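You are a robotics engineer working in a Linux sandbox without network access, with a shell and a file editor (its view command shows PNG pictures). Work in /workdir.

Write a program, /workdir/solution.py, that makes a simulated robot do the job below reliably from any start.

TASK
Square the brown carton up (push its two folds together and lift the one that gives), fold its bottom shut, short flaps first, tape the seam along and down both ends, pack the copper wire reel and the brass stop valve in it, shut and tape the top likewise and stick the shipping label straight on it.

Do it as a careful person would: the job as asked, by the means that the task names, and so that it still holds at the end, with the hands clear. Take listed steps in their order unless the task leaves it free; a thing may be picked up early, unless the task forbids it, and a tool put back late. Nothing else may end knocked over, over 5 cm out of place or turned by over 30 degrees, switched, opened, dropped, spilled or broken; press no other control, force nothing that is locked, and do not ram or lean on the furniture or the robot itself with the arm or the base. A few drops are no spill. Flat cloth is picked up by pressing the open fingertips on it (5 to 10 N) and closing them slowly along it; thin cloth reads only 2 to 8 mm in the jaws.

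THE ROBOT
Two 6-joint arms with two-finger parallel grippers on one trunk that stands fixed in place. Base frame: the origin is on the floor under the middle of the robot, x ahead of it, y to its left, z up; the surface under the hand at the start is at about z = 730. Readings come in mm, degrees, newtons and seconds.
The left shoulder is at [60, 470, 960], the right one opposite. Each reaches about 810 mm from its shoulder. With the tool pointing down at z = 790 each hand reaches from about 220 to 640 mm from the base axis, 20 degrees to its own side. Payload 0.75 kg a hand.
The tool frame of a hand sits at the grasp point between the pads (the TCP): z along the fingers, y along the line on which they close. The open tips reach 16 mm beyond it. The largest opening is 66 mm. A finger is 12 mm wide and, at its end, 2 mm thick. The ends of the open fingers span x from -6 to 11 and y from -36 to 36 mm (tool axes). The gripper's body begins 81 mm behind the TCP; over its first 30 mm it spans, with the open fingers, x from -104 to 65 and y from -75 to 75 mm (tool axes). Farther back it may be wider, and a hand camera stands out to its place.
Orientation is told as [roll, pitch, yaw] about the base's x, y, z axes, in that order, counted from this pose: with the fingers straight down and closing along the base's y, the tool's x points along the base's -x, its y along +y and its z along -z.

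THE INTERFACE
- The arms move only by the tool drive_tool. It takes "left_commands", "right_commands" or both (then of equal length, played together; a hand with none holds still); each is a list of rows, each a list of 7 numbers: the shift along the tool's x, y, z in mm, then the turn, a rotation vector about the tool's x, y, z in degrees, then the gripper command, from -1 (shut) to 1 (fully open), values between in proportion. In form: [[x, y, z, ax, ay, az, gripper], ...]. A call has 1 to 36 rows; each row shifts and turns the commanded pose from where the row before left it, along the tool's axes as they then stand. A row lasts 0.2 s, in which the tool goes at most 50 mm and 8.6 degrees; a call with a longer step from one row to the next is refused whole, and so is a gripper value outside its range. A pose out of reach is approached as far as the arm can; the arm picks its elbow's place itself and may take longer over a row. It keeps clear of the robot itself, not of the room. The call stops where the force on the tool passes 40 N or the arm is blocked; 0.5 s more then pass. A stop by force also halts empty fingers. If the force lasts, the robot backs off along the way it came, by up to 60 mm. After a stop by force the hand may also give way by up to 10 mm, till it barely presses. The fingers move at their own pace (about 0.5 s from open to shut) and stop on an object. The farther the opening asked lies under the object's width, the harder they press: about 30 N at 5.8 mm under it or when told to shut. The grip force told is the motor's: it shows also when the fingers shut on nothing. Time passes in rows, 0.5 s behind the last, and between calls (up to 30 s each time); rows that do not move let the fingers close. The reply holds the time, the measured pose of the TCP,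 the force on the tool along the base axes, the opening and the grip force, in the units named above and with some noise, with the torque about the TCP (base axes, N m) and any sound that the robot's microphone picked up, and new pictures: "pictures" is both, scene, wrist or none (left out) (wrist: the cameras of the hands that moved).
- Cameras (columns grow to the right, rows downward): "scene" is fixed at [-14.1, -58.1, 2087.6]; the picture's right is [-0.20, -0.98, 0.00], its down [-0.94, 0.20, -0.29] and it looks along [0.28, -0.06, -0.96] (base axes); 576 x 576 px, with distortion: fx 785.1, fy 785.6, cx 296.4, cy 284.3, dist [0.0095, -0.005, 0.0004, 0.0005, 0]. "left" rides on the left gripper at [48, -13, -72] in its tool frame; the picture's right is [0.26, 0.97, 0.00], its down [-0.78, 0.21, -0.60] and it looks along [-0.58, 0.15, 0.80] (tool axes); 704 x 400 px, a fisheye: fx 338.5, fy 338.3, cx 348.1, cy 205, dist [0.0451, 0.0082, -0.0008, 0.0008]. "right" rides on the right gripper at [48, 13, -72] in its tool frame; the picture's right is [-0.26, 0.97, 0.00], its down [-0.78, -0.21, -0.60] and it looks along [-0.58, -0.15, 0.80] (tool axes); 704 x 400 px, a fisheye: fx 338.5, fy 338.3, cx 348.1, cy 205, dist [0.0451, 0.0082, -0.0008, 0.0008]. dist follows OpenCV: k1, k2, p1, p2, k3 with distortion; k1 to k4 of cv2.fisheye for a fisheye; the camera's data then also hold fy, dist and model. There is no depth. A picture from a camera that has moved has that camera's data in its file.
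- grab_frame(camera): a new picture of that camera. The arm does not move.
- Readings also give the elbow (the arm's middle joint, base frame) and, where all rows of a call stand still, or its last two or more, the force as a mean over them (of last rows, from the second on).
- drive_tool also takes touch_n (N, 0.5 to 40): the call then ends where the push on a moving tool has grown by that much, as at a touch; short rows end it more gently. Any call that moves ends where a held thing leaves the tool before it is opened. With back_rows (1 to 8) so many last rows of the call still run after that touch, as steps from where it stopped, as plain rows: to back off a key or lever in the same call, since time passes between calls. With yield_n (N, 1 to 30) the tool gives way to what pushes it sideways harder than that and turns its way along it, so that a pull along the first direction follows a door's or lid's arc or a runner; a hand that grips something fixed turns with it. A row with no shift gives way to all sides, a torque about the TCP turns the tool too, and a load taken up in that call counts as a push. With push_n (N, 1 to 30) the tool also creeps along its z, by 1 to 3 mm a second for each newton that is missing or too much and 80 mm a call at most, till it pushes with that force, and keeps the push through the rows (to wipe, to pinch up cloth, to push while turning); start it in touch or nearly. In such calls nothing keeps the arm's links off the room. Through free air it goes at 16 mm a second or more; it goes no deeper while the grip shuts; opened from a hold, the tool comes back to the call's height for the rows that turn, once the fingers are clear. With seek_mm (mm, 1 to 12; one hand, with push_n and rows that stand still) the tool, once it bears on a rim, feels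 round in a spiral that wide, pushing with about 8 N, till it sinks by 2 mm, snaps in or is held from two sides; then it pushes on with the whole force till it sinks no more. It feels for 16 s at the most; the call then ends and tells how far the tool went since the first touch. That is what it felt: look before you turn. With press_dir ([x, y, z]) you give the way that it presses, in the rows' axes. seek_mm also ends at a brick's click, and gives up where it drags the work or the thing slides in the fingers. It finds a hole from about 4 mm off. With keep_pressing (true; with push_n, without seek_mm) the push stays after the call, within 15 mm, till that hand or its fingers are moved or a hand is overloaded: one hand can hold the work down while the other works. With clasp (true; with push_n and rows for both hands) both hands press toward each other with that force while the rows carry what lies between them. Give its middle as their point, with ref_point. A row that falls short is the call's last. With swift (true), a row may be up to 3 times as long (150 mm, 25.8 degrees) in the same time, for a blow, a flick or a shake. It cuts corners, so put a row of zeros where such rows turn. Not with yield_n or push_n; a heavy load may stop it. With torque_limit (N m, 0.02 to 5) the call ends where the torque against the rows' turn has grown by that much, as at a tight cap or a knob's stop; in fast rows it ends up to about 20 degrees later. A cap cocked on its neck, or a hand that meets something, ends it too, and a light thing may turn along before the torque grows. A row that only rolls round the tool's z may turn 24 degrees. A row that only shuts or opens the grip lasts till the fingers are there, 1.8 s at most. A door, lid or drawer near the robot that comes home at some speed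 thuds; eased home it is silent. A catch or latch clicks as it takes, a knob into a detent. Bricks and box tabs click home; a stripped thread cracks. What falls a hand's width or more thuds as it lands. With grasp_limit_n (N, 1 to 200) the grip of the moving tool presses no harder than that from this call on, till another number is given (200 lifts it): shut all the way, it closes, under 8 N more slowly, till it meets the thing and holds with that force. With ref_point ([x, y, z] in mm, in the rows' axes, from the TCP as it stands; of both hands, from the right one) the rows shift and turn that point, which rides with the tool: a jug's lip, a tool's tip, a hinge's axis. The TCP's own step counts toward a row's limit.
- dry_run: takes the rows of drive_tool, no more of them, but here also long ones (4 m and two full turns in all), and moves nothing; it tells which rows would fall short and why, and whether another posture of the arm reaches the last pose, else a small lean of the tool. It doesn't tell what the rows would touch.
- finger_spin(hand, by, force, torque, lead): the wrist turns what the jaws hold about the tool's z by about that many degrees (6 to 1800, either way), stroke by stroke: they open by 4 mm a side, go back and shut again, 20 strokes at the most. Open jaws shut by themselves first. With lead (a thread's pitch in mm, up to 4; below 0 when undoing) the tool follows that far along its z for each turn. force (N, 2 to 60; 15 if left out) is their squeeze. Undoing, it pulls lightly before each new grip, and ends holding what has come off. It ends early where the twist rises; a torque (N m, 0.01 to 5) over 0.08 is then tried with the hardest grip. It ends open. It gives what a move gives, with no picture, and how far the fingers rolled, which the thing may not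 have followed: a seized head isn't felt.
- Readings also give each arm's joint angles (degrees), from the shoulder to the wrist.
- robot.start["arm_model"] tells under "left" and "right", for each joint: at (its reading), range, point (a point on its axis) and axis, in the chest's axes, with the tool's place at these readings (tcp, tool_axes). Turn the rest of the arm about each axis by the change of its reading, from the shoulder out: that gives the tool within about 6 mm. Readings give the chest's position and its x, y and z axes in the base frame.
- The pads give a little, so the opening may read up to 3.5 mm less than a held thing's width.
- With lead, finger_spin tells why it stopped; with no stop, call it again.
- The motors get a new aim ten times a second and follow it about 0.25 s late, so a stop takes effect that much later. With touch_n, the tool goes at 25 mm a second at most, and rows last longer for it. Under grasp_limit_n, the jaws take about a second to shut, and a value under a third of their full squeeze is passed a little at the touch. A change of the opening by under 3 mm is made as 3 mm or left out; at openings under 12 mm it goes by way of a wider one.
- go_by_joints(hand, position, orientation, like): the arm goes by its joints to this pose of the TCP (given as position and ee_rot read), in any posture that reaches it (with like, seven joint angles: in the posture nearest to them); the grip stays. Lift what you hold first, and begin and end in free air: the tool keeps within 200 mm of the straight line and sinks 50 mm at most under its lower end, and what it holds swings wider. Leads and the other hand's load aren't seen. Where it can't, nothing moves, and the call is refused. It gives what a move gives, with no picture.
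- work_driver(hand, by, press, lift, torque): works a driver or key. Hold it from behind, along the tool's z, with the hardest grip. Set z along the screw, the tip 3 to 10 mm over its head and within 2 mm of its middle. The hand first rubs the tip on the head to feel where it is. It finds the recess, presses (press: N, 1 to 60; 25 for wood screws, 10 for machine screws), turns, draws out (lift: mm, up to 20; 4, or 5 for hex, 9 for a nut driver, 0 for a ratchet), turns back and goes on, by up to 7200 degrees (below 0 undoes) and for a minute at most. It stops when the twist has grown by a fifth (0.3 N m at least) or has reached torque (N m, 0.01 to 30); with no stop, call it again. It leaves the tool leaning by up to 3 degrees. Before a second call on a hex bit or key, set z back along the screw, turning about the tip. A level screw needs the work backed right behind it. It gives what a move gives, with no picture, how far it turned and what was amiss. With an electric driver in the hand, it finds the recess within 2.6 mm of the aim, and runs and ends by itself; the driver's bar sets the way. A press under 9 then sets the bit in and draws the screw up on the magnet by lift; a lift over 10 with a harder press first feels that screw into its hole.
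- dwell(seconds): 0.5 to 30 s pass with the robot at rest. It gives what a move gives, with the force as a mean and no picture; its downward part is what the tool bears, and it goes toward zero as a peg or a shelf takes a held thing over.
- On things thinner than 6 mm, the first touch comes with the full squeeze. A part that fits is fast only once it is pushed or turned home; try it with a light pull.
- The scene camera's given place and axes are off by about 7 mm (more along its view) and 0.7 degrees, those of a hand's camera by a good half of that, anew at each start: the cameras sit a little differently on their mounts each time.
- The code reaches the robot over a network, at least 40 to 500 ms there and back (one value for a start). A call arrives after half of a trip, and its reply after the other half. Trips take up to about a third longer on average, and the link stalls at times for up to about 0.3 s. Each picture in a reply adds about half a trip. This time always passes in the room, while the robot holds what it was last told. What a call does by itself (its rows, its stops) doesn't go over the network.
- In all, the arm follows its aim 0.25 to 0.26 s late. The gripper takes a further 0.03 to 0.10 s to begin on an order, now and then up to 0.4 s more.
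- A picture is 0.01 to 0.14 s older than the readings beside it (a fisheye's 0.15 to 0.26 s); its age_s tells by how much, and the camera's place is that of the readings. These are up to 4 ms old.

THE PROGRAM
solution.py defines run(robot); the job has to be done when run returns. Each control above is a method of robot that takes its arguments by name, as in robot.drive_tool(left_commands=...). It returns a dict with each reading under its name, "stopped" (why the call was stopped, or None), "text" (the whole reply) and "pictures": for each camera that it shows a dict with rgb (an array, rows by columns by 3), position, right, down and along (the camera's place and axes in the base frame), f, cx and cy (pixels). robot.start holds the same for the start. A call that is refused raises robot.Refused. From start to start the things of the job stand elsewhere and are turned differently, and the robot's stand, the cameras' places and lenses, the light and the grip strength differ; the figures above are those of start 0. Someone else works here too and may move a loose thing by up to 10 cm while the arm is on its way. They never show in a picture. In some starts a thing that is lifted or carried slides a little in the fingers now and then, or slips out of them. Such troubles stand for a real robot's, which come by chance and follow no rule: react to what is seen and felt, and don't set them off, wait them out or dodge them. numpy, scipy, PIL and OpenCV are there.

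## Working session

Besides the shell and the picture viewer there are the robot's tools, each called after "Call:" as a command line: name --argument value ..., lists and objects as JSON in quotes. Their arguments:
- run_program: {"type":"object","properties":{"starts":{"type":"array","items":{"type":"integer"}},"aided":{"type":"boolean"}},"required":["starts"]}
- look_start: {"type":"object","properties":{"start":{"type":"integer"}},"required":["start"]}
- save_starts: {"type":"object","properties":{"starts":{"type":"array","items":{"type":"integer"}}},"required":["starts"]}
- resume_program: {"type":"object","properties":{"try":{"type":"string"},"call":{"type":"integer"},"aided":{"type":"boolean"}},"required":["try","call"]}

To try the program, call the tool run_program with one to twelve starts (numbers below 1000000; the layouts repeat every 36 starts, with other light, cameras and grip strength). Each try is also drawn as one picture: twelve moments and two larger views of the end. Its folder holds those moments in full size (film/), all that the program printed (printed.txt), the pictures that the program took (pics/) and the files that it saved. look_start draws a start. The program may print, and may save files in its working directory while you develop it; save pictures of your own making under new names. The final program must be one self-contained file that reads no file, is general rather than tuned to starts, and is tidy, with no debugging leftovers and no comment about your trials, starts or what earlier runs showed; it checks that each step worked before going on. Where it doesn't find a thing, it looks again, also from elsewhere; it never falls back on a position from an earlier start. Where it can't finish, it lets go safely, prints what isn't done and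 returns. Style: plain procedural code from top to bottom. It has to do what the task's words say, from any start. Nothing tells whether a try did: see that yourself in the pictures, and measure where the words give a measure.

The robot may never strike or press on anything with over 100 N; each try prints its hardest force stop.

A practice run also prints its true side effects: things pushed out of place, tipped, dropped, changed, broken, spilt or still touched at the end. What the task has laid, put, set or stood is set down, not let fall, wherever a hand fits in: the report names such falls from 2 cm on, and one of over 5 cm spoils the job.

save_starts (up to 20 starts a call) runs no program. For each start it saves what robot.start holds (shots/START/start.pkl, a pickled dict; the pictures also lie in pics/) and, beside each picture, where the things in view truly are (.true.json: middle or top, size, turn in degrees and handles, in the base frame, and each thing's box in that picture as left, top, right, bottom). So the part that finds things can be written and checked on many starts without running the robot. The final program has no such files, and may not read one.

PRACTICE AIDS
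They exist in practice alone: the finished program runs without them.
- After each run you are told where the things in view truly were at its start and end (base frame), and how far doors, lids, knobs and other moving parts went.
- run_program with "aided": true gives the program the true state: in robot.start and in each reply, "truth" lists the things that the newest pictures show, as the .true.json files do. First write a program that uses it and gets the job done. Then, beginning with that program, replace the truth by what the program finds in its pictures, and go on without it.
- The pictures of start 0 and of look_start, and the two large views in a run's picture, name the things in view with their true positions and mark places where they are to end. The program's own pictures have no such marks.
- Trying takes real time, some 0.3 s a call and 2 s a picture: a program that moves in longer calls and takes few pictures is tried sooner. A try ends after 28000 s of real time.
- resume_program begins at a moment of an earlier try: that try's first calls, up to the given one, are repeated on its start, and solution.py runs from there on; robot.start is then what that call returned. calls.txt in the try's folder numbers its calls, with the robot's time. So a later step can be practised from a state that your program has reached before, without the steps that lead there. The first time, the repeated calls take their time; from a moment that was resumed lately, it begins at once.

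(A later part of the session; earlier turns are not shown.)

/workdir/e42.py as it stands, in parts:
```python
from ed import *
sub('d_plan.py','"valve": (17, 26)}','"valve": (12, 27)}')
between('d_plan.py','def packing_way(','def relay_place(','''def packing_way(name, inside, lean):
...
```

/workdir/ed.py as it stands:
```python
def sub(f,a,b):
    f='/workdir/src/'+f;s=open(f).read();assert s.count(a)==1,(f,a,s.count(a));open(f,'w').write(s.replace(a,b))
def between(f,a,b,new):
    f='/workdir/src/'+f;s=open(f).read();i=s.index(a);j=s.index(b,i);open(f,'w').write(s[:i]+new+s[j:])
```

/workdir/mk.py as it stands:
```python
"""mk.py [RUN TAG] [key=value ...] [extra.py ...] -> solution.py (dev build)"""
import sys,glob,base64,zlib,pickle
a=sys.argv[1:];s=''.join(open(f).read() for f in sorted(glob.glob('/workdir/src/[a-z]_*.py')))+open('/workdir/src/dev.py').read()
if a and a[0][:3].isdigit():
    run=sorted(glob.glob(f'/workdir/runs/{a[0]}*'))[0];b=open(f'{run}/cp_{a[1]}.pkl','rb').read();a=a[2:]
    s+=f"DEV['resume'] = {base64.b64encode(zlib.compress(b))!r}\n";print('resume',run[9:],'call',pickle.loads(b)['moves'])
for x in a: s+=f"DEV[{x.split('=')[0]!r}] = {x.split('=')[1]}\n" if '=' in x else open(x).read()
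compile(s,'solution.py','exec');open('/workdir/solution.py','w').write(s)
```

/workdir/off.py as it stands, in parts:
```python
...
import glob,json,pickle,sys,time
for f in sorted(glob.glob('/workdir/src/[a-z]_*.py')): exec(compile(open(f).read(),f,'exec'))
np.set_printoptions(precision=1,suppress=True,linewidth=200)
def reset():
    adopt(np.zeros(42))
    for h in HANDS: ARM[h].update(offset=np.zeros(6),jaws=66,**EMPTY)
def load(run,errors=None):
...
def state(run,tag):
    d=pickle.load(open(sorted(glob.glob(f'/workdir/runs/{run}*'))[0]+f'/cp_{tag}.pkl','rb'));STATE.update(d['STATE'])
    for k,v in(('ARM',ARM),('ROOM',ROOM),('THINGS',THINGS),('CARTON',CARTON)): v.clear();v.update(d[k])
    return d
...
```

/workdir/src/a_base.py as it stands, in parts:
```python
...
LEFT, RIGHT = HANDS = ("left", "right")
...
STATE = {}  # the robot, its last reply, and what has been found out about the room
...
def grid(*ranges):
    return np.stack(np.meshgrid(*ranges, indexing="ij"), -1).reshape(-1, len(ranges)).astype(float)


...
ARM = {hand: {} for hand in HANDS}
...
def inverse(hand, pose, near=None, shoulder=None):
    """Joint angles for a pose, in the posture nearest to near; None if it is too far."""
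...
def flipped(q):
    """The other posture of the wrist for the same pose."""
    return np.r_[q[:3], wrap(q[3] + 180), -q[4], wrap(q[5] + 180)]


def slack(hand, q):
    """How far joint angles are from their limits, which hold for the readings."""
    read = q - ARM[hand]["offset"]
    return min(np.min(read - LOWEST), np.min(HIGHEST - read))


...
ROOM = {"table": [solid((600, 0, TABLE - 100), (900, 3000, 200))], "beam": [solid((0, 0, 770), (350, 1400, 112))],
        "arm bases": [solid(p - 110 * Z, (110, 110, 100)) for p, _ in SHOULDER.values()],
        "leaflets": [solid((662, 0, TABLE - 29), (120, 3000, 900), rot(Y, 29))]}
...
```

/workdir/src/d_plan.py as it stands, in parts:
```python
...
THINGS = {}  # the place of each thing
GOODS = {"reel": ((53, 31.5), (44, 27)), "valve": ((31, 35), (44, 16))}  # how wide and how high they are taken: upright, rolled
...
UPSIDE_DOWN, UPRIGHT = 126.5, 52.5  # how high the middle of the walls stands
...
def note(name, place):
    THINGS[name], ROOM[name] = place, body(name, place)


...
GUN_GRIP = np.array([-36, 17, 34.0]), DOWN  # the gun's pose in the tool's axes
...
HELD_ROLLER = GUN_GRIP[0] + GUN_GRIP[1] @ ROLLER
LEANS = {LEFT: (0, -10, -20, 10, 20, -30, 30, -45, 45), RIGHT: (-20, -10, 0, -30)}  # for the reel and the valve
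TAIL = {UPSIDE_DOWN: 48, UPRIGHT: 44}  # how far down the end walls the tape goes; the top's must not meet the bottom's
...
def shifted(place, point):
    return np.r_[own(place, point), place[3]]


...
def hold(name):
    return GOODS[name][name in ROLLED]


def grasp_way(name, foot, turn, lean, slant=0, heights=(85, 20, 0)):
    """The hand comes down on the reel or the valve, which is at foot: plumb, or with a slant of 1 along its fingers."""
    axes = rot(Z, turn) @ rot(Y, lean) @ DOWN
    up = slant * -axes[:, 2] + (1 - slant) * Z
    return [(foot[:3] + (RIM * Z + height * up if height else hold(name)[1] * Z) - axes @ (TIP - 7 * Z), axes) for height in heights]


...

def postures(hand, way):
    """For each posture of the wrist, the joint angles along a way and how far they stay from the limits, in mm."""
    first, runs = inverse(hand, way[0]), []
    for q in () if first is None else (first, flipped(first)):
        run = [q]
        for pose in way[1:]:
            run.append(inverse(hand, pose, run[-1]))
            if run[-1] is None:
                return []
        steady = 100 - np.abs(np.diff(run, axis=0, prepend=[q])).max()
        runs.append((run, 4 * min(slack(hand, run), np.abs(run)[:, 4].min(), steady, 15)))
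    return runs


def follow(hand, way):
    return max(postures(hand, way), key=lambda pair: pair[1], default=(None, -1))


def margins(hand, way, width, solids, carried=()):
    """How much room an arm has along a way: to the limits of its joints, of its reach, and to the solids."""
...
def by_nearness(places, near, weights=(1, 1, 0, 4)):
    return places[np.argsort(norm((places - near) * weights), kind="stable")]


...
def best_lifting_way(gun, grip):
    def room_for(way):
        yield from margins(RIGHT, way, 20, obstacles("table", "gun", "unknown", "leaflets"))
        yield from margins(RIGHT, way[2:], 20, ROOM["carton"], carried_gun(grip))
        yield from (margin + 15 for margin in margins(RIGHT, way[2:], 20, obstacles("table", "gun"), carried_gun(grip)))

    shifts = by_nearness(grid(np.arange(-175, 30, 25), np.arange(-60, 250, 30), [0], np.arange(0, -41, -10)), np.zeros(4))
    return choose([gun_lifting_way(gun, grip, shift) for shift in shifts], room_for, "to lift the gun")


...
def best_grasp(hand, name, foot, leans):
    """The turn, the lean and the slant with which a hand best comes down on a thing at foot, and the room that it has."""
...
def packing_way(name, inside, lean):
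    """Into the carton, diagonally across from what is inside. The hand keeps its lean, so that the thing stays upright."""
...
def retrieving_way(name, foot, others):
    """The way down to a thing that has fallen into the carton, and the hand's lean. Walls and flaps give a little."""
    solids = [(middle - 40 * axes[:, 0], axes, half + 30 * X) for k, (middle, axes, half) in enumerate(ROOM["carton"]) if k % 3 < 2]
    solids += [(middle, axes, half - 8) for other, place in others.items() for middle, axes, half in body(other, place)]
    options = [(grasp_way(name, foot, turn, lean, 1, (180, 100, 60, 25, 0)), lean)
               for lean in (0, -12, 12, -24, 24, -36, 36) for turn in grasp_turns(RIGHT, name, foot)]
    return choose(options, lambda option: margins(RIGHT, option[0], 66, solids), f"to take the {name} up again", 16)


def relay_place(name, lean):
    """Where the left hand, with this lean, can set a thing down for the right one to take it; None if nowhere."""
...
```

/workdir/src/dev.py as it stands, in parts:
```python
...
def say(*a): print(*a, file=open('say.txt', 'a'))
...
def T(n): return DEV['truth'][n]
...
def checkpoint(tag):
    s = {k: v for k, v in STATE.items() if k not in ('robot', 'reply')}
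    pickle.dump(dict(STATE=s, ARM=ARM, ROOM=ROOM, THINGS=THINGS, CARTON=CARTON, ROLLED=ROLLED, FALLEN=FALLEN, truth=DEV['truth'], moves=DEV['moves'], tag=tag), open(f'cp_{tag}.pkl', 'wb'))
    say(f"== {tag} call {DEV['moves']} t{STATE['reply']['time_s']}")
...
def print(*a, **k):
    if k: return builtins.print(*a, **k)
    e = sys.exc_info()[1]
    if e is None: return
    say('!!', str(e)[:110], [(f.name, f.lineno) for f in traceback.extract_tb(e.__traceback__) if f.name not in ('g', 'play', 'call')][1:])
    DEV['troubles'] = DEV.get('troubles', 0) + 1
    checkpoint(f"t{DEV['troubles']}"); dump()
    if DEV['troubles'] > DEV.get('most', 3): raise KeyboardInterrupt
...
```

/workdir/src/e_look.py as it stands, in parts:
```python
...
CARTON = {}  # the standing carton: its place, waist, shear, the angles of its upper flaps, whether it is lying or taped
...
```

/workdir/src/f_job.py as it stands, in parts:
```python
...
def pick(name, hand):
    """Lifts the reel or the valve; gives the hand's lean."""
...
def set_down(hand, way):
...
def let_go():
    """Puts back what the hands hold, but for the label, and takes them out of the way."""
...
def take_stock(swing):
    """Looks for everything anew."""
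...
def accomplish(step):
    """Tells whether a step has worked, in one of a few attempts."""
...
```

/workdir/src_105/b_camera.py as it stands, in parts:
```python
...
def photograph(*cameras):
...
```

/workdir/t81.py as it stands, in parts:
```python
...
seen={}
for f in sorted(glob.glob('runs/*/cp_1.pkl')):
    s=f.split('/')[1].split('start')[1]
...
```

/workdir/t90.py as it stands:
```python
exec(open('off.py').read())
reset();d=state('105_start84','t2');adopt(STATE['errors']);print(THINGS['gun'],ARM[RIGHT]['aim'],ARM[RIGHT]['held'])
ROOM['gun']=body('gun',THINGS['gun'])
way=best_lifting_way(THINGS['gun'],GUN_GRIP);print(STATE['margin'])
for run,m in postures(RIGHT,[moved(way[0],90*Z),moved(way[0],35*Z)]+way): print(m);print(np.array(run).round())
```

```bash
cd /workdir && cat > /tmp/e7.py <<'EOF'
from ed import *
between('d_plan.py','def postures(hand, way):','def follow(','''def postures(hand, way):
    """For each posture of the wrist, the joint angles along a way and how far they stay from the limits, in mm."""
    def play_left(run):
        steady = 100 - np.abs(np.diff(run, axis=0, prepend=run[:1])).max()
        return 4 * min(slack(hand, run), np.abs(run)[:, 4].min(), steady, 15)

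    plain = [inverse(hand, pose) for pose in way]
    return [] if any(q is None for q in plain) else [(run, play_left(run)) for run in (plain, [flipped(q) for q in plain])]


''')
sub('d_plan.py','''    shifts = by_nearness(grid(np.arange(-175, 30, 25), np.arange(-60, 250, 30), [0], np.arange(0, -41, -10)), np.zeros(4))
''','''    turns = np.arange(0, -41, -10) - min(gun[3] + 25, 0)
    shifts = by_nearness(grid(np.arange(-175, 30, 25), np.arange(-60, 250, 30), [0], turns), np.zeros(4))
''')
EOF
PYTHONPATH=. python3 /tmp/e7.py; export OMP_NUM_THREADS=1 OPENBLAS_NUM_THREADS=1; python3 t90.py | head -16; cat > t91.py <<'EOF'
import sys
exec(open('off.py').read().replace('/workdir/src/','/workdir/'+sys.argv[1]+'/'))
def tr(f,*a):
    try: r=f(*a);return r,round(STATE['margin'])
    except Trouble as e: return None,0
for run in sorted(glob.glob('runs/10[35]_*')):
    o=[run[5:]]
    try:
        reset();state(run[5:]+'/../'+run[5:],'1') if 0 else None
        d=pickle.load(open(run+'/cp_1.pkl','rb'))
    except Exception: continue
    def use(tag):
        d=pickle.load(open(run+f'/cp_{tag}.pkl','rb'));STATE.update(d['STATE'])
        for k,v in(('ARM',ARM),('ROOM',ROOM),('THINGS',THINGS),('CARTON',CARTON)): v.clear();v.update(d[k])
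    try:
        use(2);w,m=tr(work_place,UPSIDE_DOWN);o+=[w,m]
        if w is not None: o+=tr(standing_place,w)
        use(4);w,m=tr(best_lifting_way,THINGS['gun'],GUN_GRIP);o+=[w and w[-1][0],m];o+=tr(packing_place,CARTON['place'])
        use(6)
        for n in GOODS:
            for h in HANDS:
                g=best_grasp(h,n,THINGS[n],LEANS[h]);o+=[g[0] and np.round(g[0]),round(g[1])]
        for lean in LEANS[RIGHT]: o+=[tr(packing_way,'reel',{},lean)[1],tr(packing_way,'valve',{},lean)[1]]
    except FileNotFoundError: pass
    print(*o,flush=True)
EOF
(python3 t91.py src > /tmp/new.txt 2>&1 & python3 t91.py src_105 > /tmp/old.txt 2>&1; wait); wc -l /tmp/new.txt; python3 - <<'EOF'
import re
for a,b in zip(open('/tmp/old.txt'),open('/tmp/new.txt')):
    A,B=[re.findall(r'\[[^\]]*\]|\S+',x) for x in (a,b)]
    print(A[0],[(k,re.sub(' +',' ',x),re.sub(' +',' ',y)) for k,(x,y) in enumerate(zip(A,B)) if x!=y and k<17],'pack',min(map(int,A[17:]),default=0),min(map(int,B[17:]),default=0))
EOF
```

```text
[ 564.6 -261.7  730.   -63.9] [26.7 49.8 69.7 -0.2 60.9 90.6] gun
25
60
[[ 27.  42.  66.  -0.  72.  91.]
 [ 27.  46.  69.  -0.  65.  91.]
 [ 27.  50.  70.  -0.  61.  91.]
 [ 25.  43.  80.   6.  54.  83.]
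 [ 27.  28. 107.  23.  38.  46.]
 [ 16.  22. 118.  62.  38.   6.]
 [  6.  22. 127.  92.  51. -23.]
 [  0.  28. 133. 112.  69. -38.]
 [ -0.  35. 137. 124.  85. -45.]
 [  0.  30. 138. 124.  83. -42.]
 [  0.   6. 139. 120.  70. -22.]]
-1013.6330089820688
[[  27.   42.   66.  180.  -72.  -89.]
24 /tmp/new.txt
103_start10 [] pack 6 6
103_start19 [] pack 6 5
103_start21 [] pack 6 6
103_start23 [] pack 6 5
103_start30 [] pack 0 0
103_start31 [(13, '[-43. 0. 0.]', '[5. 0. 0.]')] pack 6 6
103_start32 [(9, '[97. 20. 0.]', '[97. 10. 0.]'), (10, '11', '8'), (15, '[ 39. -30. 0.]', '[ 63. -30. 0.]')] pack 7 6
103_start33 [(15, '[ 61. -30. 0.]', 'None')] pack 6 6
103_start34 [] pack 6 6
103_start35 [] pack 7 6
103_start37 [] pack 6 6
103_start39 [] pack 5 6
105_start100 [] pack 6 5
105_start102 [(13, '[-58. 0. 0.]', '[-34. 0. 0.]')] pack 6 6
105_start72 [] pack 6 6
105_start73 [] pack 6 5
105_start76 [] pack 6 5
105_start77 [] pack 6 6
105_start78 [] pack 6 6
105_start81 [] pack 7 6
105_start84 [] pack 6 5
105_start86 [] pack 6 5
105_start92 [] pack 6 5
105_start98 [] pack 7 5
```

```bash
cd /workdir && cat > t92.py <<'EOF'
exec(open('off.py').read())
for run in ('105_start73','105_start98'):
    reset();state(run,'6');place=CARTON['place'];print(place,CARTON['flaps'])
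    thick=[(m-30*a[:,0],a,h+30*X) for k,(m,a,h) in enumerate(ROOM['carton']) if k%3<2]
    for name,inside in (('reel',{}),('valve',{}),('reel',{'valve':shifted(place,[12,27,6])}),('valve',{'reel':shifted(place,[22,38,6])})):
        o=[]
        for lean in LEANS[RIGHT]:
            w=min(hold(name)[0]+16,66);way=packing_way(name,inside,lean);a=min(margins(RIGHT,way,w,thick))
            keep=ROOM['carton'];ROOM['carton']=thick
            try: way2=packing_way(name,inside,lean);b=STATE['margin']-6
            except Trouble: b=-99
            ROOM['carton']=keep;o.append((lean,round(a),round(b)))
        print(name,list(inside),o)
EOF
python3 t92.py
```

```text
[ 403.1 -140.4  730.     5.1] [  0.   0. -27. -27.]
reel [] [(-20, 2, 2), (-10, -12, -99), (0, -31, -99), (-30, 11, 7)]
valve [] [(-20, 7, 7), (-10, -11, -3), (0, -5, -1), (-30, 9, 7)]
reel ['valve'] [(-20, 2, 2), (-10, -12, -99), (0, -31, -99), (-30, 11, 7)]
valve ['reel'] [(-20, 7, 7), (-10, -11, -3), (0, -5, -1), (-30, 9, 7)]
[ 401.5 -137.6  730.     5.3] [  0.   0. -32. -27.]
reel [] [(-20, 6, 6), (-10, -8, -99), (0, -13, -99), (-30, 11, 7)]
valve [] [(-20, 9, 7), (-10, -2, -2), (0, -17, -1), (-30, 9, 7)]
reel ['valve'] [(-20, 2, 2), (-10, -12, -99), (0, -31, -99), (-30, 11, 7)]
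valve ['reel'] [(-20, 7, 7), (-10, -11, -3), (0, -5, -1), (-30, 9, 7)]
```

```bash
cd /workdir && cat > t93.py <<'EOF'
exec(open('off.py').read())
from collections import Counter
for order in ((-20,-10,0,-30),(-20,-30,-10,0),(-20,-30)):
    C=Counter();low=[];LEANS[RIGHT]=order
    for run in sorted(glob.glob('runs/10[35]_*')):
        try: reset();state(run[5:]+'/../'+run[5:],'6') if 0 else None;d=pickle.load(open(run+'/cp_6.pkl','rb'))
        except Exception: continue
        STATE.update(d['STATE'])
        for k,v in(('ARM',ARM),('ROOM',ROOM),('THINGS',THINGS),('CARTON',CARTON)): v.clear();v.update(d[k])
        for n in GOODS:
            foot=THINGS[n];g=best_grasp(RIGHT,n,foot,order)
            if g[1]<10:
                l=best_grasp(LEFT,n,foot,LEANS[LEFT])[0];f=l and relay_place(n,l[1])
                if f is not None: g=best_grasp(RIGHT,n,f,order)
                low.append(round(g[1]))
            C[g[0] and g[0][1]]+=1
    print(order,C,sorted(low)[:12],flush=True)
EOF
export OMP_NUM_THREADS=1 OPENBLAS_NUM_THREADS=1; time python3 t93.py
```

```text
(-20, -10, 0, -30) Counter({-30: 35, -20: 11}) [6, 7, 7, 7, 7, 7, 7, 7, 8, 8, 10, 10]
(-20, -30, -10, 0) Counter({-30: 35, -20: 11}) [6, 7, 7, 7, 7, 7, 7, 7, 8, 8, 10, 10]
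(-20, -30) Counter({-30: 35, -20: 11}) [6, 7, 7, 7, 7, 7, 7, 7, 8, 8, 10, 10]
real	1m14.335s
user	1m14.190s
sys	0m0.116s
```

```bash
cd /workdir && cat > /tmp/e8.py <<'EOF'
from ed import *
sub('d_plan.py','RIGHT: (-20, -10, 0, -30)}','RIGHT: (-20, -30, -10, 0)}')
sub('d_plan.py','for lean in (0, -12, 12, -24, 24, -36, 36)','for lean in (-24, -36, 24, 36, -12, 12, 0)')
EOF
PYTHONPATH=. python3 /tmp/e8.py; cat > /tmp/x3.py <<'EOF'
def exp(first):
    keep = LEANS[LEFT]; LEANS[LEFT] = (35,)
    lean = pick('reel', LEFT); LEANS[LEFT] = keep
    foot = THINGS['reel'] + [0, 0, 4, 0]
    set_down(LEFT, grasp_way('reel', foot, *best_grasp(LEFT, 'reel', foot, [-45])[0]))
    note('reel', THINGS['reel']); photograph(LEFT, 'scene'); say(T('copper wire reel'))
    let_go(); take_stock(0); checkpoint('r')
    say(accomplish(pack)); checkpoint(7)
    say(accomplish(fold_end_flaps)); checkpoint(8)
EOF
for r in 73 76 77 81 86 98 102; do grep -h "spot reel" runs/105_start$r/say.txt | head -1;  grep -h "== 6" runs/105_start$r/say.txt; done; python3 mk.py 105_start73 6 /tmp/x3.py
```

```text
   spot reel [316. 237.   0.] err [-1.1, 0.2, 52.0] sc 0.71
== 6 call 203 t551.0
   spot reel [316. 155.   0.] err [2.5, 0.1, -71.0] sc 0.61
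== 6 call 243 t617.7
   spot reel [315.  96.   0.] err [2.4, 3.0, 0.0] sc 0.73
== 6 call 214 t578.1
   spot reel [422. 231.   0.] err [-3.8, 3.0, -5.0] sc 0.73
== 6 call 210 t568.2
   spot reel [420. 149.   0.] err [0.0, -0.6, 29.0] sc 0.68
== 6 call 248 t618.3
   spot reel [482. 192.   0.] err [-1.6, 0.2, 82.0] sc 0.71
== 6 call 196 t551.5
   spot reel [350. 147.   0.] err [3.2, 1.6, -10.0] sc 0.76
== 6 call 232 t720.1
resume runs/105_start73 call 203
```

Call:
resume_program --try "runs/105_start73" --call 203 --aided true

```text
start 73: the program ran to its end; ended at 1322 s after 314 calls; force stops 0; side effects: none; picture: runs/109_start73/film.png
truly, at the start (base frame, mm): brown carton middle [470.0, 20.0, 732.0], turned -90.0 degrees; copper wire reel middle [317.0, 237.0, 749.0], turned 128.0 degrees; brown carton inside top [425.0, 20.0, 808.0], turned -90.0 degrees; brass stop valve middle [433.0, 316.0, 750.0], turned -51.0 degrees; shipping label middle [565.0, 255.0, 805.0], turned -90.0 degrees; brown carton front bottom flap middle [381.0, 20.0, 732.0], turned to 0.0 degrees (shut 90.0, open 0.0); brown carton left bottom flap middle [385.0, 55.0, 738.0], turned to 0.0 degrees (shut 90.0, open 0.0); brown carton back bottom flap middle [381.0, -130.0, 741.0], turned to 0.0 degrees (shut 90.0, open 0.0); brown carton left wall middle [470.0, 55.0, 738.0], turned to 2.0 degrees (shut 90.0, open 0.0); brown carton back wall middle [470.0, -130.0, 741.0], turned to 178.0 degrees (shut 90.0, open 0.0); terminal block middle [407.0, 433.0, 748.0], turned -90.0 degrees; label feeder middle [591.0, 255.0, 767.0], turned -90.0 degrees; brown carton left top flap middle [555.0, 55.0, 738.0], turned to 0.0 degrees (shut 90.0, open 0.0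); brown carton front top flap middle [559.0, 20.0, 732.0], turned to 0.0 degrees (shut 90.0, open 0.0); brown carton back top flap middle [559.0, -130.0, 741.0], turned to 0.0 degrees (shut 90.0, open 0.0); terminal cover middle [531.0, 436.0, 751.0], turned -90.0 degrees
truly, at the end (base frame, mm): brown carton middle [398.0, -64.0, 782.0], turned 5.0 degrees; copper wire reel middle [314.0, 53.0, 756.0], turned 92.0 degrees; brown carton inside top [405.0, -140.0, 738.0], turned 5.0 degrees; brass stop valve middle [433.0, 316.0, 750.0], turned -51.0 degrees; shipping label middle [565.0, 255.0, 805.0], turned -90.0 degrees; brown carton left top flap middle [294.0, -151.0, 867.0], turned to 0.0 degrees (shut 90.0, open 0.0); brown carton left wall middle [294.0, -151.0, 782.0], turned to 90.1 degrees (shut 90.0, open 0.0); brown carton front top flap middle [396.0, -47.0, 867.0], turned to -26.0 degrees (shut 90.0, open 0.0); brown carton left bottom flap middle [332.0, -148.0, 736.0], turned to 90.3 degrees (shut 90.0, open 0.0); brown carton back top flap middle [414.0, -234.0, 867.0], turned to -27.3 degrees (shut 90.0, open 0.0); brown carton back wall middle [412.0, -217.0, 782.0], turned to 89.9 degrees (shut 90.0, open 0.0); brown carton front bottom flap middle [402.0, -102.0, 732.0], turned to 90.3 degrees (shut 90.0, open 0.0); brown carton back bottom flap middle [409.0, -179.0, 732.0], turned to 90.3 degrees (shut 90.0, open 0.0); brown carton right top flap middle [516.0, -130.0, 867.0], turned to 0.8 degrees (shut 90.0, open 0.0); brown carton right bottom flap middle [478.0, -133.0, 736.0], turned to 90.2 degrees (shut 90.0, open 0.0); brown carton right wall middle [516.0, -130.0, 782.0], turned to 90.1 degrees (shut 90.0, open 0.0)
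truly, parts that move: brown carton front bottom flap turns from 90 (shut) to 0 (open) degrees: 0 at the start, -1.5 to 90.8 on the way, 90.3 at the end; brown carton left bottom flap turns from 90 (shut) to 0 (open) degrees: 0 at the start, 0 to 148.9 on the way, 90.3 at the end; brown carton back bottom flap turns from 90 (shut) to 0 (open) degrees: 0 at the start, 0 to 91 on the way, 90.3 at the end; brown carton left wall turns from 90 (shut) to 0 (open) degrees: 2 at the start, 2 to 135 on the way, 90.1 at the end; brown carton back wall turns from 90 (shut) to 0 (open) degrees: 178 at the start, 45 to 178 on the way, 89.9 at the end; brown carton left top flap turns from 90 (shut) to 0 (open) degrees: 0 at the start, 0 to 0 on the way, 0 at the end; brown carton front top flap turns from 90 (shut) to 0 (open) degrees: 0 at the start, -51.9 to 1.8 on the way, -26 at the end; brown carton back top flap turns from 90 (shut) to 0 (open) degrees: 0 at the start, -54.3 to 6.8 on the way, -27.3 at the end
```

```bash
cd /workdir; cat runs/109*/say.txt | cut -c1-230
```

```text
   spot reel [316. 237.  -1.] err [-1.1, 0.2, 50.8] sc 0.74
   spot reel [316. 237.  14.] err [-1.1, -0.4, 66.4] sc 0.75
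   pick #212 w 52.9 65.6
!! moved #218 copper wire reel [327.0, 226.0, 767.0] 93.0 -> [321.0, 230.0, 757.0] 47.0 tilt 90 hand 22
   set_down #219 w 65.8 65.6
{'name': 'copper wire reel', 'centre': [321.0, 230.0, 757.0], 'size': [54.0, 54.0, 38.0], 'yaw': 47.0, 'tilt': 90, 'foot_top_z': [726.0, 789.0], 'call': 221, 't': 580.4}
   seen True [403.4, -140.8] yaw 5.3 sh 0 fl [  0.   0. -27. -27.] sc 0.49 err [-1.6, -0.3, 0.3] true sh 0 [  1.   0. -26. -27.] z52
   spot reel ROLLED [319. 229. 227.] err [-1.7, -0.7, -0.5] sc 0.57
   spot valve [432. 316. -42.] err [-1.2, -0.1, 9.1] sc 0.66
   spot label [564. 254. -90.] err [-1.0, -0.5, -0.3] sc 0.84
   spot gun [ 504. -351.    6.] err [-1.3, -0.1, -0.5] sc 0.74
== r call 258 t639.6
   look_inside #258 {} [0, 0] true [([321.0, 230.0, 757.0], 90), ([433.0, 316.0, 750.0], 0)]
   relay_place #258 [315.  55.   0.] m13
   spot reel ROLLED [320. 229. 407.] err [-1.1, -0.7, -0.4] sc 0.62
   spot reel ROLLED [320. 230. 587.] err [-0.6, 0.4, -0.2] sc 0.72
   pick #267 w 37.7 65.6
   relay_place #267 [315.  55.   0.] m13
   set_down #272 w 53.7 65.6
   spot reel ROLLED [317.  55. -73.] err [3.7, -2.0, 17.6] sc 0.56
   spot reel ROLLED False  sc 0.45
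   spot reel ROLLED [313.  58.  92.] err [0.1, 1.3, 3.1] sc 0.56
   spot reel ROLLED [320.  55. -93.] err [7.4, -2.1, -2.4] sc 0.59
   spot reel ROLLED [320.  57.  88.] err [7.4, -0.4, -0.9] sc 0.64
!! the reel is not in the jaws [('pack', 2007), ('fetch', 1988), ('pick', 1954), ('grip', 1935)]
== t1 call 294 t753.6
   seen True [403.8, -142.2] yaw 5.4 sh 0 fl [  0.   0. -27. -26.] sc 0.49 err [-1.2, -1.7, 0.4] true sh 0 [  1.   0. -26. -27.] z52
   spot reel ROLLED [311.  54. 272.] err [-3.1, 0.8, 0.2] sc 0.58
   spot valve [432. 316. -43.] err [-1.2, -0.1, 8.1] sc 0.66
   spot label [564. 254. -90.] err [-1.0, -0.5, -0.3] sc 0.84
   spot gun [ 504. -351.    6.] err [-0.9, -0.1, -0.5] sc 0.77
   look_inside #330 {} [0, 0] true [([314.0, 53.0, 756.0], 90), ([433.0, 316.0, 750.0], 0)]
   spot reel ROLLED [316.  53. 100.] err [1.9, -0.3, 8.1] sc 0.60
   spot reel ROLLED False  sc 0.46
   spot reel ROLLED [314.  50. -91.] err [0.2, -2.6, -2.7] sc 0.53
   spot reel ROLLED False  sc 0.44
   spot reel ROLLED [314.  52.  92.] err [-0.3, -0.9, 0.1] sc 0.53
   spot reel ROLLED False  sc 0.43
   spot reel ROLLED [314.  53. -87.] err [-0.3, -0.3, 1.3] sc 0.53
   spot reel ROLLED False  sc 0.40
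   spot reel ROLLED [314.  52.  91.] err [0.2, -0.9, -1.3] sc 0.54
   spot reel ROLLED False  sc 0.46
   spot reel ROLLED [313.  53.  93.] err [-0.9, -0.3, 1.4] sc 0.54
!! the reel is not where it was [('pack', 2007), ('fetch', 1988), ('pick', 1952), ('hover_over', 1805)]
== t2 call 372 t954.4
   seen True [403.3, -140.7] yaw 5.2 sh 0 fl [ -1.   0. -27. -27.] sc 0.51 err [-1.7, -0.2, 0.2] true sh 0 [  1.   0. -26. -27.] z52
   spot reel ROLLED [312.  53.  92.] err [-2.0, -0.3, 0.1] sc 0.56
   spot valve [432. 315. -59.] err [-1.2, -0.6, -7.8] sc 0.66
   spot label [564. 254. -91.] err [-0.6, -0.5, -0.6] sc 0.85
   spot gun [ 504. -351.    6.] err [-1.3, -0.4, -0.5] sc 0.75
   look_inside #408 {} [0, 0] true [([314.0, 53.0, 756.0], 90), ([433.0, 316.0, 750.0], 0)]
   spot reel ROLLED False  sc 0.42
   spot reel ROLLED [314.  51. -91.] err [0.2, -2.0, -2.7] sc 0.53
   spot reel ROLLED False  sc 0.36
   spot reel ROLLED [314.  53. -88.] err [-0.3, 0.2, -0.1] sc 0.55
   spot reel ROLLED False  sc 0.35
   spot reel ROLLED [314.  53.  92.] err [-0.3, -0.3, 0.1] sc 0.54
   spot reel ROLLED False  sc 0.40
   spot reel ROLLED [314.  53. 272.] err [-0.3, -0.3, 0.2] sc 0.53
   spot reel ROLLED False  sc 0.38
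   spot reel ROLLED [313.  53.  93.] err [-0.9, -0.3, 1.4] sc 0.53
!! the reel is not where it was [('pack', 2007), ('fetch', 1988), ('pick', 1952), ('hover_over', 1805)]
== t3 call 446 t1140.8
   seen True [402.9, -140.7] yaw 5.2 sh 0 fl [  0.  -1. -27. -27.] sc 0.49 err [-2.1, -0.2, 0.2] true sh 0 [  1.   0. -26. -27.] z52
   spot reel ROLLED [311.  53. -88.] err [-2.6, 0.2, -0.1] sc 0.55
   spot valve [432. 315. -47.] err [-1.2, -0.6, 4.1] sc 0.70
   spot label [564. 254. -90.] err [-1.3, -0.5, -0.3] sc 0.84
   spot gun [ 504. -351.    6.] err [-1.3, -0.4, -0.5] sc 0.79
   look_inside #479 {} [0, 0] true [([314.0, 53.0, 756.0], 90), ([433.0, 316.0, 750.0], 0)]
   spot reel ROLLED False  sc 0.42
   spot reel ROLLED [ 314.   51. -270.] err [-0.3, -2.0, -1.5] sc 0.53
   spot reel ROLLED False  sc 0.38
   spot reel ROLLED [313.  53.  93.] err [-1.4, 0.2, 1.4] sc 0.53
   spot reel ROLLED False  sc 0.36
   spot reel ROLLED [314.  53.  93.] err [-0.3, 0.2, 1.4] sc 0.53
   spot reel ROLLED False  sc 0.35
   spot reel ROLLED [315.  52.  88.] err [0.8, -1.4, -3.9] sc 0.53
   spot reel ROLLED False  sc 0.45
   spot reel ROLLED [314.  53. 272.] err [-0.3, -0.3, 0.2] sc 0.54
!! the reel is not where it was [('pack', 2007), ('fetch', 1988), ('pick', 1952), ('hover_over', 1805)]
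== t4 call 517 t1321.0
ERR KeyboardInterrupt() [('exp', 2267), ('accomplish', 2122), ('print', 2244)]
== err call 517 t1321.0
```

```bash
cd /workdir; ls; wc -l src/*.py; cat src/e_look.py
```

```text
cam.py
cases.py
col.py
dv.py
e10.py
e11.py
e11b.py
e12.py
e13.py
e14.py
e15.py
e16.py
e17.py
e18.py
e19.py
e2.py
e20.py
e21.py
e22.py
e23.py
e24.py
e25.py
e26.py
e27.py
e28.py
e29.py
e3.py
e30.py
e31.py
e32.py
e33.py
e34.py
e35.py
e36.py
e37.py
e38.py
e39.py
e4.py
e40.py
e41.py
e42.py
e5.py
e6.py
e7.py
e8.py
e9.py
ed.py
explore1.py
fake.py
fake2.py
fin.py
final.py
fliplib.py
gunlib.py
kfit.py
kin.py
last.sh
lay.py
lib0.py
lib1.py
lib2.py
mk.py
mk.sh
mk2.sh
mont.py
off.py
pics
runs
sag.py
sag2.py
sfm.py
shots
sm.py
solution.py
src
src_084
src_094
src_101
src_102
src_103
src_105
start0
stiff.py
survey_opt.py
survey_opt2.py
t.py
t1.py
t10.py
t11.py
t12.py
t13.py
t14.py
t15.py
t16.py
t17.py
t18.py
t19.py
t2.py
t20.py
t21.py
t22.py
t23.py
t24.py
t25.py
t26.py
t27.py
t28.py
t29.py
t3.py
t30.py
t31.py
t32.py
t33.py
t34.py
t35.py
t36.py
t37.py
t38.py
t39.py
t4.py
t40.py
t41.py
t42.py
t43.py
t44.py
t45.py
t46.py
t47.py
t48.py
t49.py
t5.py
t50.py
t51.py
t52.py
t53.py
t54.py
t55.py
t56.py
t57.py
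t58.py
t59.py
t6.py
t60.py
t61.py
t62.py
t63.py
t64.py
t65.py
t66.py
t67.py
t68.py
t69.py
t7.py
t70.py
t71.py
t72.py
t73.py
t8.py
t80.py
t81.py
t82.py
t83.py
t84.py
t85.py
t86.py
t87.py
t88.py
t89.py
t9.py
t90.py
t91.py
t92.py
t93.py
tl.py
truths.py
v
x.py
x1.py
x10.py
x2.py
x3.py
x4.py
x5.py
x6.py
x7.py
x8.py
x9.py
   445 src/a_base.py
   195 src/b_camera.py
   209 src/c_find.py
   543 src/d_plan.py
   116 src/dev.py
   213 src/e_look.py
   537 src/f_job.py
  2258 total


# ---------------------------------------------------------------- looking

SURVEY = [[29, -12, 131, 108, 23, 11], [24, 30, 73, 25, 72, -91], [49, 9, 107, -51, 64, -85], [25, -17, 131, -52, 46, -83],
          [-11, -8, 107, 32, 74, -26], [-43, 1, 130, 68, 97, -23], [-1, 18, 76, 39, 93, 32], [22, 34, 54, 3, 83, 34],
          [36, 36, 52, 27, 88, 44]]
ASIDE = [0, -10, 95, 0, 85, 0]
LEAST_SCORE = {"flat carton": 0.27, "reel": 0.5, "valve": 0.5, "gun": 0.42, "label": 0.5}
SMALL_SHIFT = 16
CARTON = {}  # the standing carton: its place, waist, shear, the angles of its upper flaps, whether it is lying or taped


def look_around(swing=0):
    """Pictures of the whole table from all sides; swing turns the first joint, for other views than before."""
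    views = []
    for k, q in enumerate(np.add(SURVEY, swing * np.eye(6)[0])):
        if min(gap(*outline(hand, q), obstacles() + arm_solids(OTHER[hand], q)) for hand in HANDS) > 20:
            travel(q, q)
            views += photograph(*HANDS, *["scene"] * (k in (4, 5)))
    return views


def viewpoint(hand, target, eyes, other):
    """Joint angles at which a hand's camera looks at the target between the open jaws, from the first eye that it can;
    other are the joint angles of the other arm."""
    lens, sight = np.array([48, -13 * SIDE[hand], -72]), frame([-0.44, 0.11 * SIDE[hand], 0.91], X)
    turns = [(target + eye, frame(-eye, -Z) @ rot(Z, roll) @ sight.T) for eye in eyes for roll in (0, 30, -30, 60, -60, 180)]
    solids = obstacles() + [(middle, axes, half + 15) for middle, axes, half in arm_solids(OTHER[hand], other)]
    pose = choose([(eye - axes @ lens, axes) for eye, axes in turns], lambda pose: margins(hand, [pose], 66, solids), "to look from")
    return entry(hand, [pose])


def look_at(target, swing=0, hands=HANDS):
    """Pictures of a place by the free hands, each from the side of its shoulder, and by the scene camera."""
    hands = [hand for hand in hands if not ARM[hand]["held"]]
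    goals = {hand: ASIDE if hand in hands else ARM[hand]["aim"] for hand in HANDS}
    for hand in hands:
        home = heading(azimuth(SHOULDER[hand][0] - target) - SIDE[hand] * swing)
        goals[hand] = viewpoint(hand, target, [reach * home + 230 * Z for reach in (170, 220, 280, 340, 420, 500)], goals[OTHER[hand]])
        set_jaws(hand, 66, 0)
    travel(**{hand: goals[hand] for hand in hands})
    return photograph(*hands, "scene")


def spot(name, views):
    """Searches the views for a thing, first where it was, and notes where it is. One view cannot tell how it lies."""
    views = [dict(view, free=blot(view["free"].copy(), view, corners(ROOM.get("carton", ())))) for view in views]
    middle, span, swing = REGIONS[name]
    searches = [(THINGS[name], (16, 16), 90 if name == "valve" else 10), (THINGS[name], (110, 110), swing)] if name in THINGS else []
    postures = [False, True] if name in GOODS and len(views) > 1 else [name in ROLLED]
    found = []
    for near, span, swing in searches + [(np.array(middle, float), span, swing)]:
        found += [(*search(views, shape, near, span, 180 if rolled else swing, 9 if name in GOODS else 11), rolled)
                  for rolled in postures for shape in (ROLLED_SHAPES[name] if rolled else [SHAPES[name]])]
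        place, score, rolled = max(found, key=lambda match: match[1])
        if score > max(LEAST_SCORE[name] + 0.12, 0.45):
            break
    STATE["score"] = score  # DEV
    if score > LEAST_SCORE[name]:
        note(name, place)
        (ROLLED.add if rolled else ROLLED.discard)(name)
    return score > LEAST_SCORE[name]


def find(name, views):
    """Where a thing is, by these views or else by more."""
    if not spot(name, views) and not any(spot(name, look_around(swing)) for swing in (-8, 8)):
        raise Trouble(f"the {name} is nowhere to be seen")
    return THINGS[name]


def displacement(name, views):
    """How far from its noted place the views show a thing. Only a small one is taken on trust."""
    before = THINGS[name]
    if spot(name, views) and norm(THINGS[name][:2] - before[:2]) < SMALL_SHIFT:
        return norm(THINGS[name][:2] - before[:2])
    note(name, before)
    return np.inf


def plates(waist, shear, flaps, lying=False):
    """The wall, the upper flap and the lower flap of each side, in the carton's own axes."""
    sides = []
    for side, angle in enumerate(flaps):
        hinge, inward = side_of(np.zeros(4), waist, side, shear)
        length, height = (146, 93) if side < 2 else (216, 101)
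        sides.append([solid(hinge - height / 2 * Z, (4, length + 8, height), frame(Z, inward))])
        for start, up, bend in ((hinge, Z, angle), (hinge - height * Z, -Z, 0 if waist == UPSIDE_DOWN else 90)):
            along = cos(bend) * up + sin(bend) * inward
            sides[-1].append(solid(start + 38 * along, (4, length, 76), frame(along, cos(bend) * inward - sin(bend) * up)))
    turn = rot(Y, -90 * lying)
    return [[(turn @ (middle - waist * Z) + (114 if lying else waist) * Z, turn @ axes, half) for middle, axes, half in side]
            for side in sides]


def note_carton(**found):
    CARTON.update(found)
    place = CARTON["place"]
    blocks = sum(plates(CARTON["waist"], CARTON["shear"], CARTON["flaps"], CARTON["lying"]), [])
    ROOM["carton"] = [(own(place, middle), rot(Z, place[3]) @ axes, half) for middle, axes, half in blocks]


def carton_shape(state, only=None):
    """The edges of the carton's plates; of one upper flap only, if a side is named."""
    sides = plates(state["waist"], state["shear"], state["flaps"], state["lying"])
    segments = [middle + (np.array(segment)[:, ::-1] * half) @ axes.T
                for middle, axes, half in (sum(sides, []) if only is None else sides[only][1:2])
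                for face in (1, -1) for segment in rectangle(-1, 1, -1, 1, face)[:4 if only is None else 3]]
    solids = [(middle, axes, half + 0.3) for middle, axes, half in sum(sides, [])]
    if state["taped"] and not state["lying"] and only is None:
        segments += rectangle(-114, 114, -24, 24, state["waist"] + 53.5)[::2]
        solids.append(solid((state["waist"] + 50) * Z, (240, 20, 12)))
    return [lines(1, segments, 12 if only is None else 6)], solids


def measure_carton(views, sides=()):
    """Fits the carton's place, its shear and the angles of some upper flaps to the views; tells whether it is there."""
    def best(expected, changes, shape_for, blur):
        scores = [agreement(views, shape_for(expected + change), state["place"][None], blur)[0] for change in changes]
        return expected + changes[np.argmax(scores - 0.002 * np.abs(changes))]

    state = dict(CARTON, flaps=CARTON["flaps"].copy())
    state["place"], score = max((search(views, carton_shape(state), state["place"], *extent)
                                 for extent in (((16, 16), 8), ((110, 110), 20, 11))), key=lambda pair: pair[1])
    for coarse, blur in ((True, 2), (False, 0.8)):
        if state["shear"]:
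            state["shear"] = best(state["shear"], np.arange(-24, 25, 3) if coarse else np.arange(-4, 5),
                                  lambda shear: carton_shape(dict(state, shear=shear)), blur)
        for side in sides:
            changes = np.arange(-45, 142, 3) - state["flaps"][side] if coarse else np.arange(-4, 5)
            state["flaps"][side] = best(state["flaps"][side], changes, lambda angle: carton_shape(
                dict(state, flaps=np.where(np.arange(4) == side, angle, state["flaps"])), side), blur)
        state["place"], score = refine(views, carton_shape(state), state["place"], 2 * blur, blur)
    STATE["score"] = score  # DEV
    if score > 0.22:
        note_carton(**state)
    return score > 0.22


def measure_held_carton(views):
    """The hand that holds the flaps shut has drawn the carton a little across the seam: finds by how much."""
    places = np.array([shifted(CARTON["place"], y * Y) + [0, 0, 0, turn]
                       for y, turn in grid(np.arange(-16, 9), np.arange(-4, 4.1, 0.5))])
    scores = agreement(views, carton_shape(CARTON), places, 1.5)
    note_carton(place=places[scores.argmax()])
    STATE["score"] = scores.max()  # DEV
    return scores.max() > 0.22


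def look_at_carton(*sides):
    for swing in (0, 25, -20):
        views = look_at(own(CARTON["place"], (CARTON["waist"] + 50) * Z), swing)
        if measure_carton(views, sides):
            return views
    raise Trouble("the carton is not as it should be")


def look_inside():
    """The places of the goods that are not on the table, as far as they stand or lie in the open carton."""
    postures = {"reel": [(SHAPES["reel"], 0, 0.5), (*ROLLED_SHAPES["reel"], 90, 0.42)],
                "valve": [(SHAPES["valve"], 90, 0.5)] + [(shape, 180, 0.6) for shape in ROLLED_SHAPES["valve"]]}
    place, found = CARTON["place"], {}
    for x in (0, -40, 30):
        missing = set(GOODS) - set(ROOM) - set(found)
        if not missing:
            break
        set_jaws(RIGHT, 66, 0)
        travel(ASIDE, viewpoint(RIGHT, place[:3], grid([x], [-10, -40], [300, 330]), ASIDE))
        views = photograph(RIGHT)
        for name in missing:
            feet, scores = unzip([search(views, shape, place + [0, 0, 6, 0], (85, 55), swing, 9) for shape, swing, _ in postures[name]])
            spare = np.subtract(scores, [least for _, _, least in postures[name]])
            STATE["score " + name] = np.round(scores, 2).tolist()  # DEV
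            if spare.max() > 0:
                found[name] = feet[spare.argmax()]
                (ROLLED.add if spare.argmax() else ROLLED.discard)(name)
    return found


def gun_seat():
    """Where the right hand's camera shows the red parts of the gun that it holds; glare is masked."""
    view = photograph(RIGHT)[0]
    r, g, b = np.moveaxis(tint(view), -1, 0)
    red, glare = (r - g > 0.25) & (g - b < 0.05), (view["rgb"][..., 0] > 250) & (g - b < 0.05)
    return np.ma.array(red, mask=glare & ~red)[:, 220:500]


def look_at_ends():
    """Pictures of both end walls of the carton."""
    views, place = [], CARTON["place"]
    for s in (1, -1):
        eyes = [rot(Z, place[3]) @ [s * x, -y, z] for x, y, z in ((90, 120, 130), (70, 150, 160), (65, 200, 200))]
        travel(right=viewpoint(RIGHT, own(place, [114 * s, 0, CARTON["waist"] + 20]), eyes, ARM[LEFT]["aim"]))
        views += photograph(RIGHT)
    return views


def tape_shown(tail):
    """Whether tape shows, against the card beside it, all along the seam and so far down both ends."""
    views, top = look_at_carton() + look_at_ends(), CARTON["waist"] + 52.5
    seam = [((x, 0, top), Z) for x in range(-104, 105, 13)] + [((114 * s, 0, top - z), s * X) for s in (1, -1) for z in (10, 29, tail)]
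    points, normals = (np.array(part, float) for part in zip(*seam))
    spots = own(CARTON["place"], points[:, None] + np.array([-12, 12, -42, 42])[:, None] * Y)
    contrast = np.zeros(len(points))
    for view in views:
        pixels = project(view, spots)
        facing = (unit(view["pose"][0] - spots[:, 0]) * (normals @ rot(Z, CARTON["place"][3]).T)).sum(1) > 0.2
        warmth = sample(brightness(view), pixels) @ [1, 0, -1]
        seen = facing & sample(view["free"], pixels).all(1)
        contrast = np.maximum(contrast, seen * (warmth[:, :2].min(1) - warmth[:, 2:].mean(1)))
    STATE["contrast"] = contrast  # DEV
    return contrast.min() > 0.07
```

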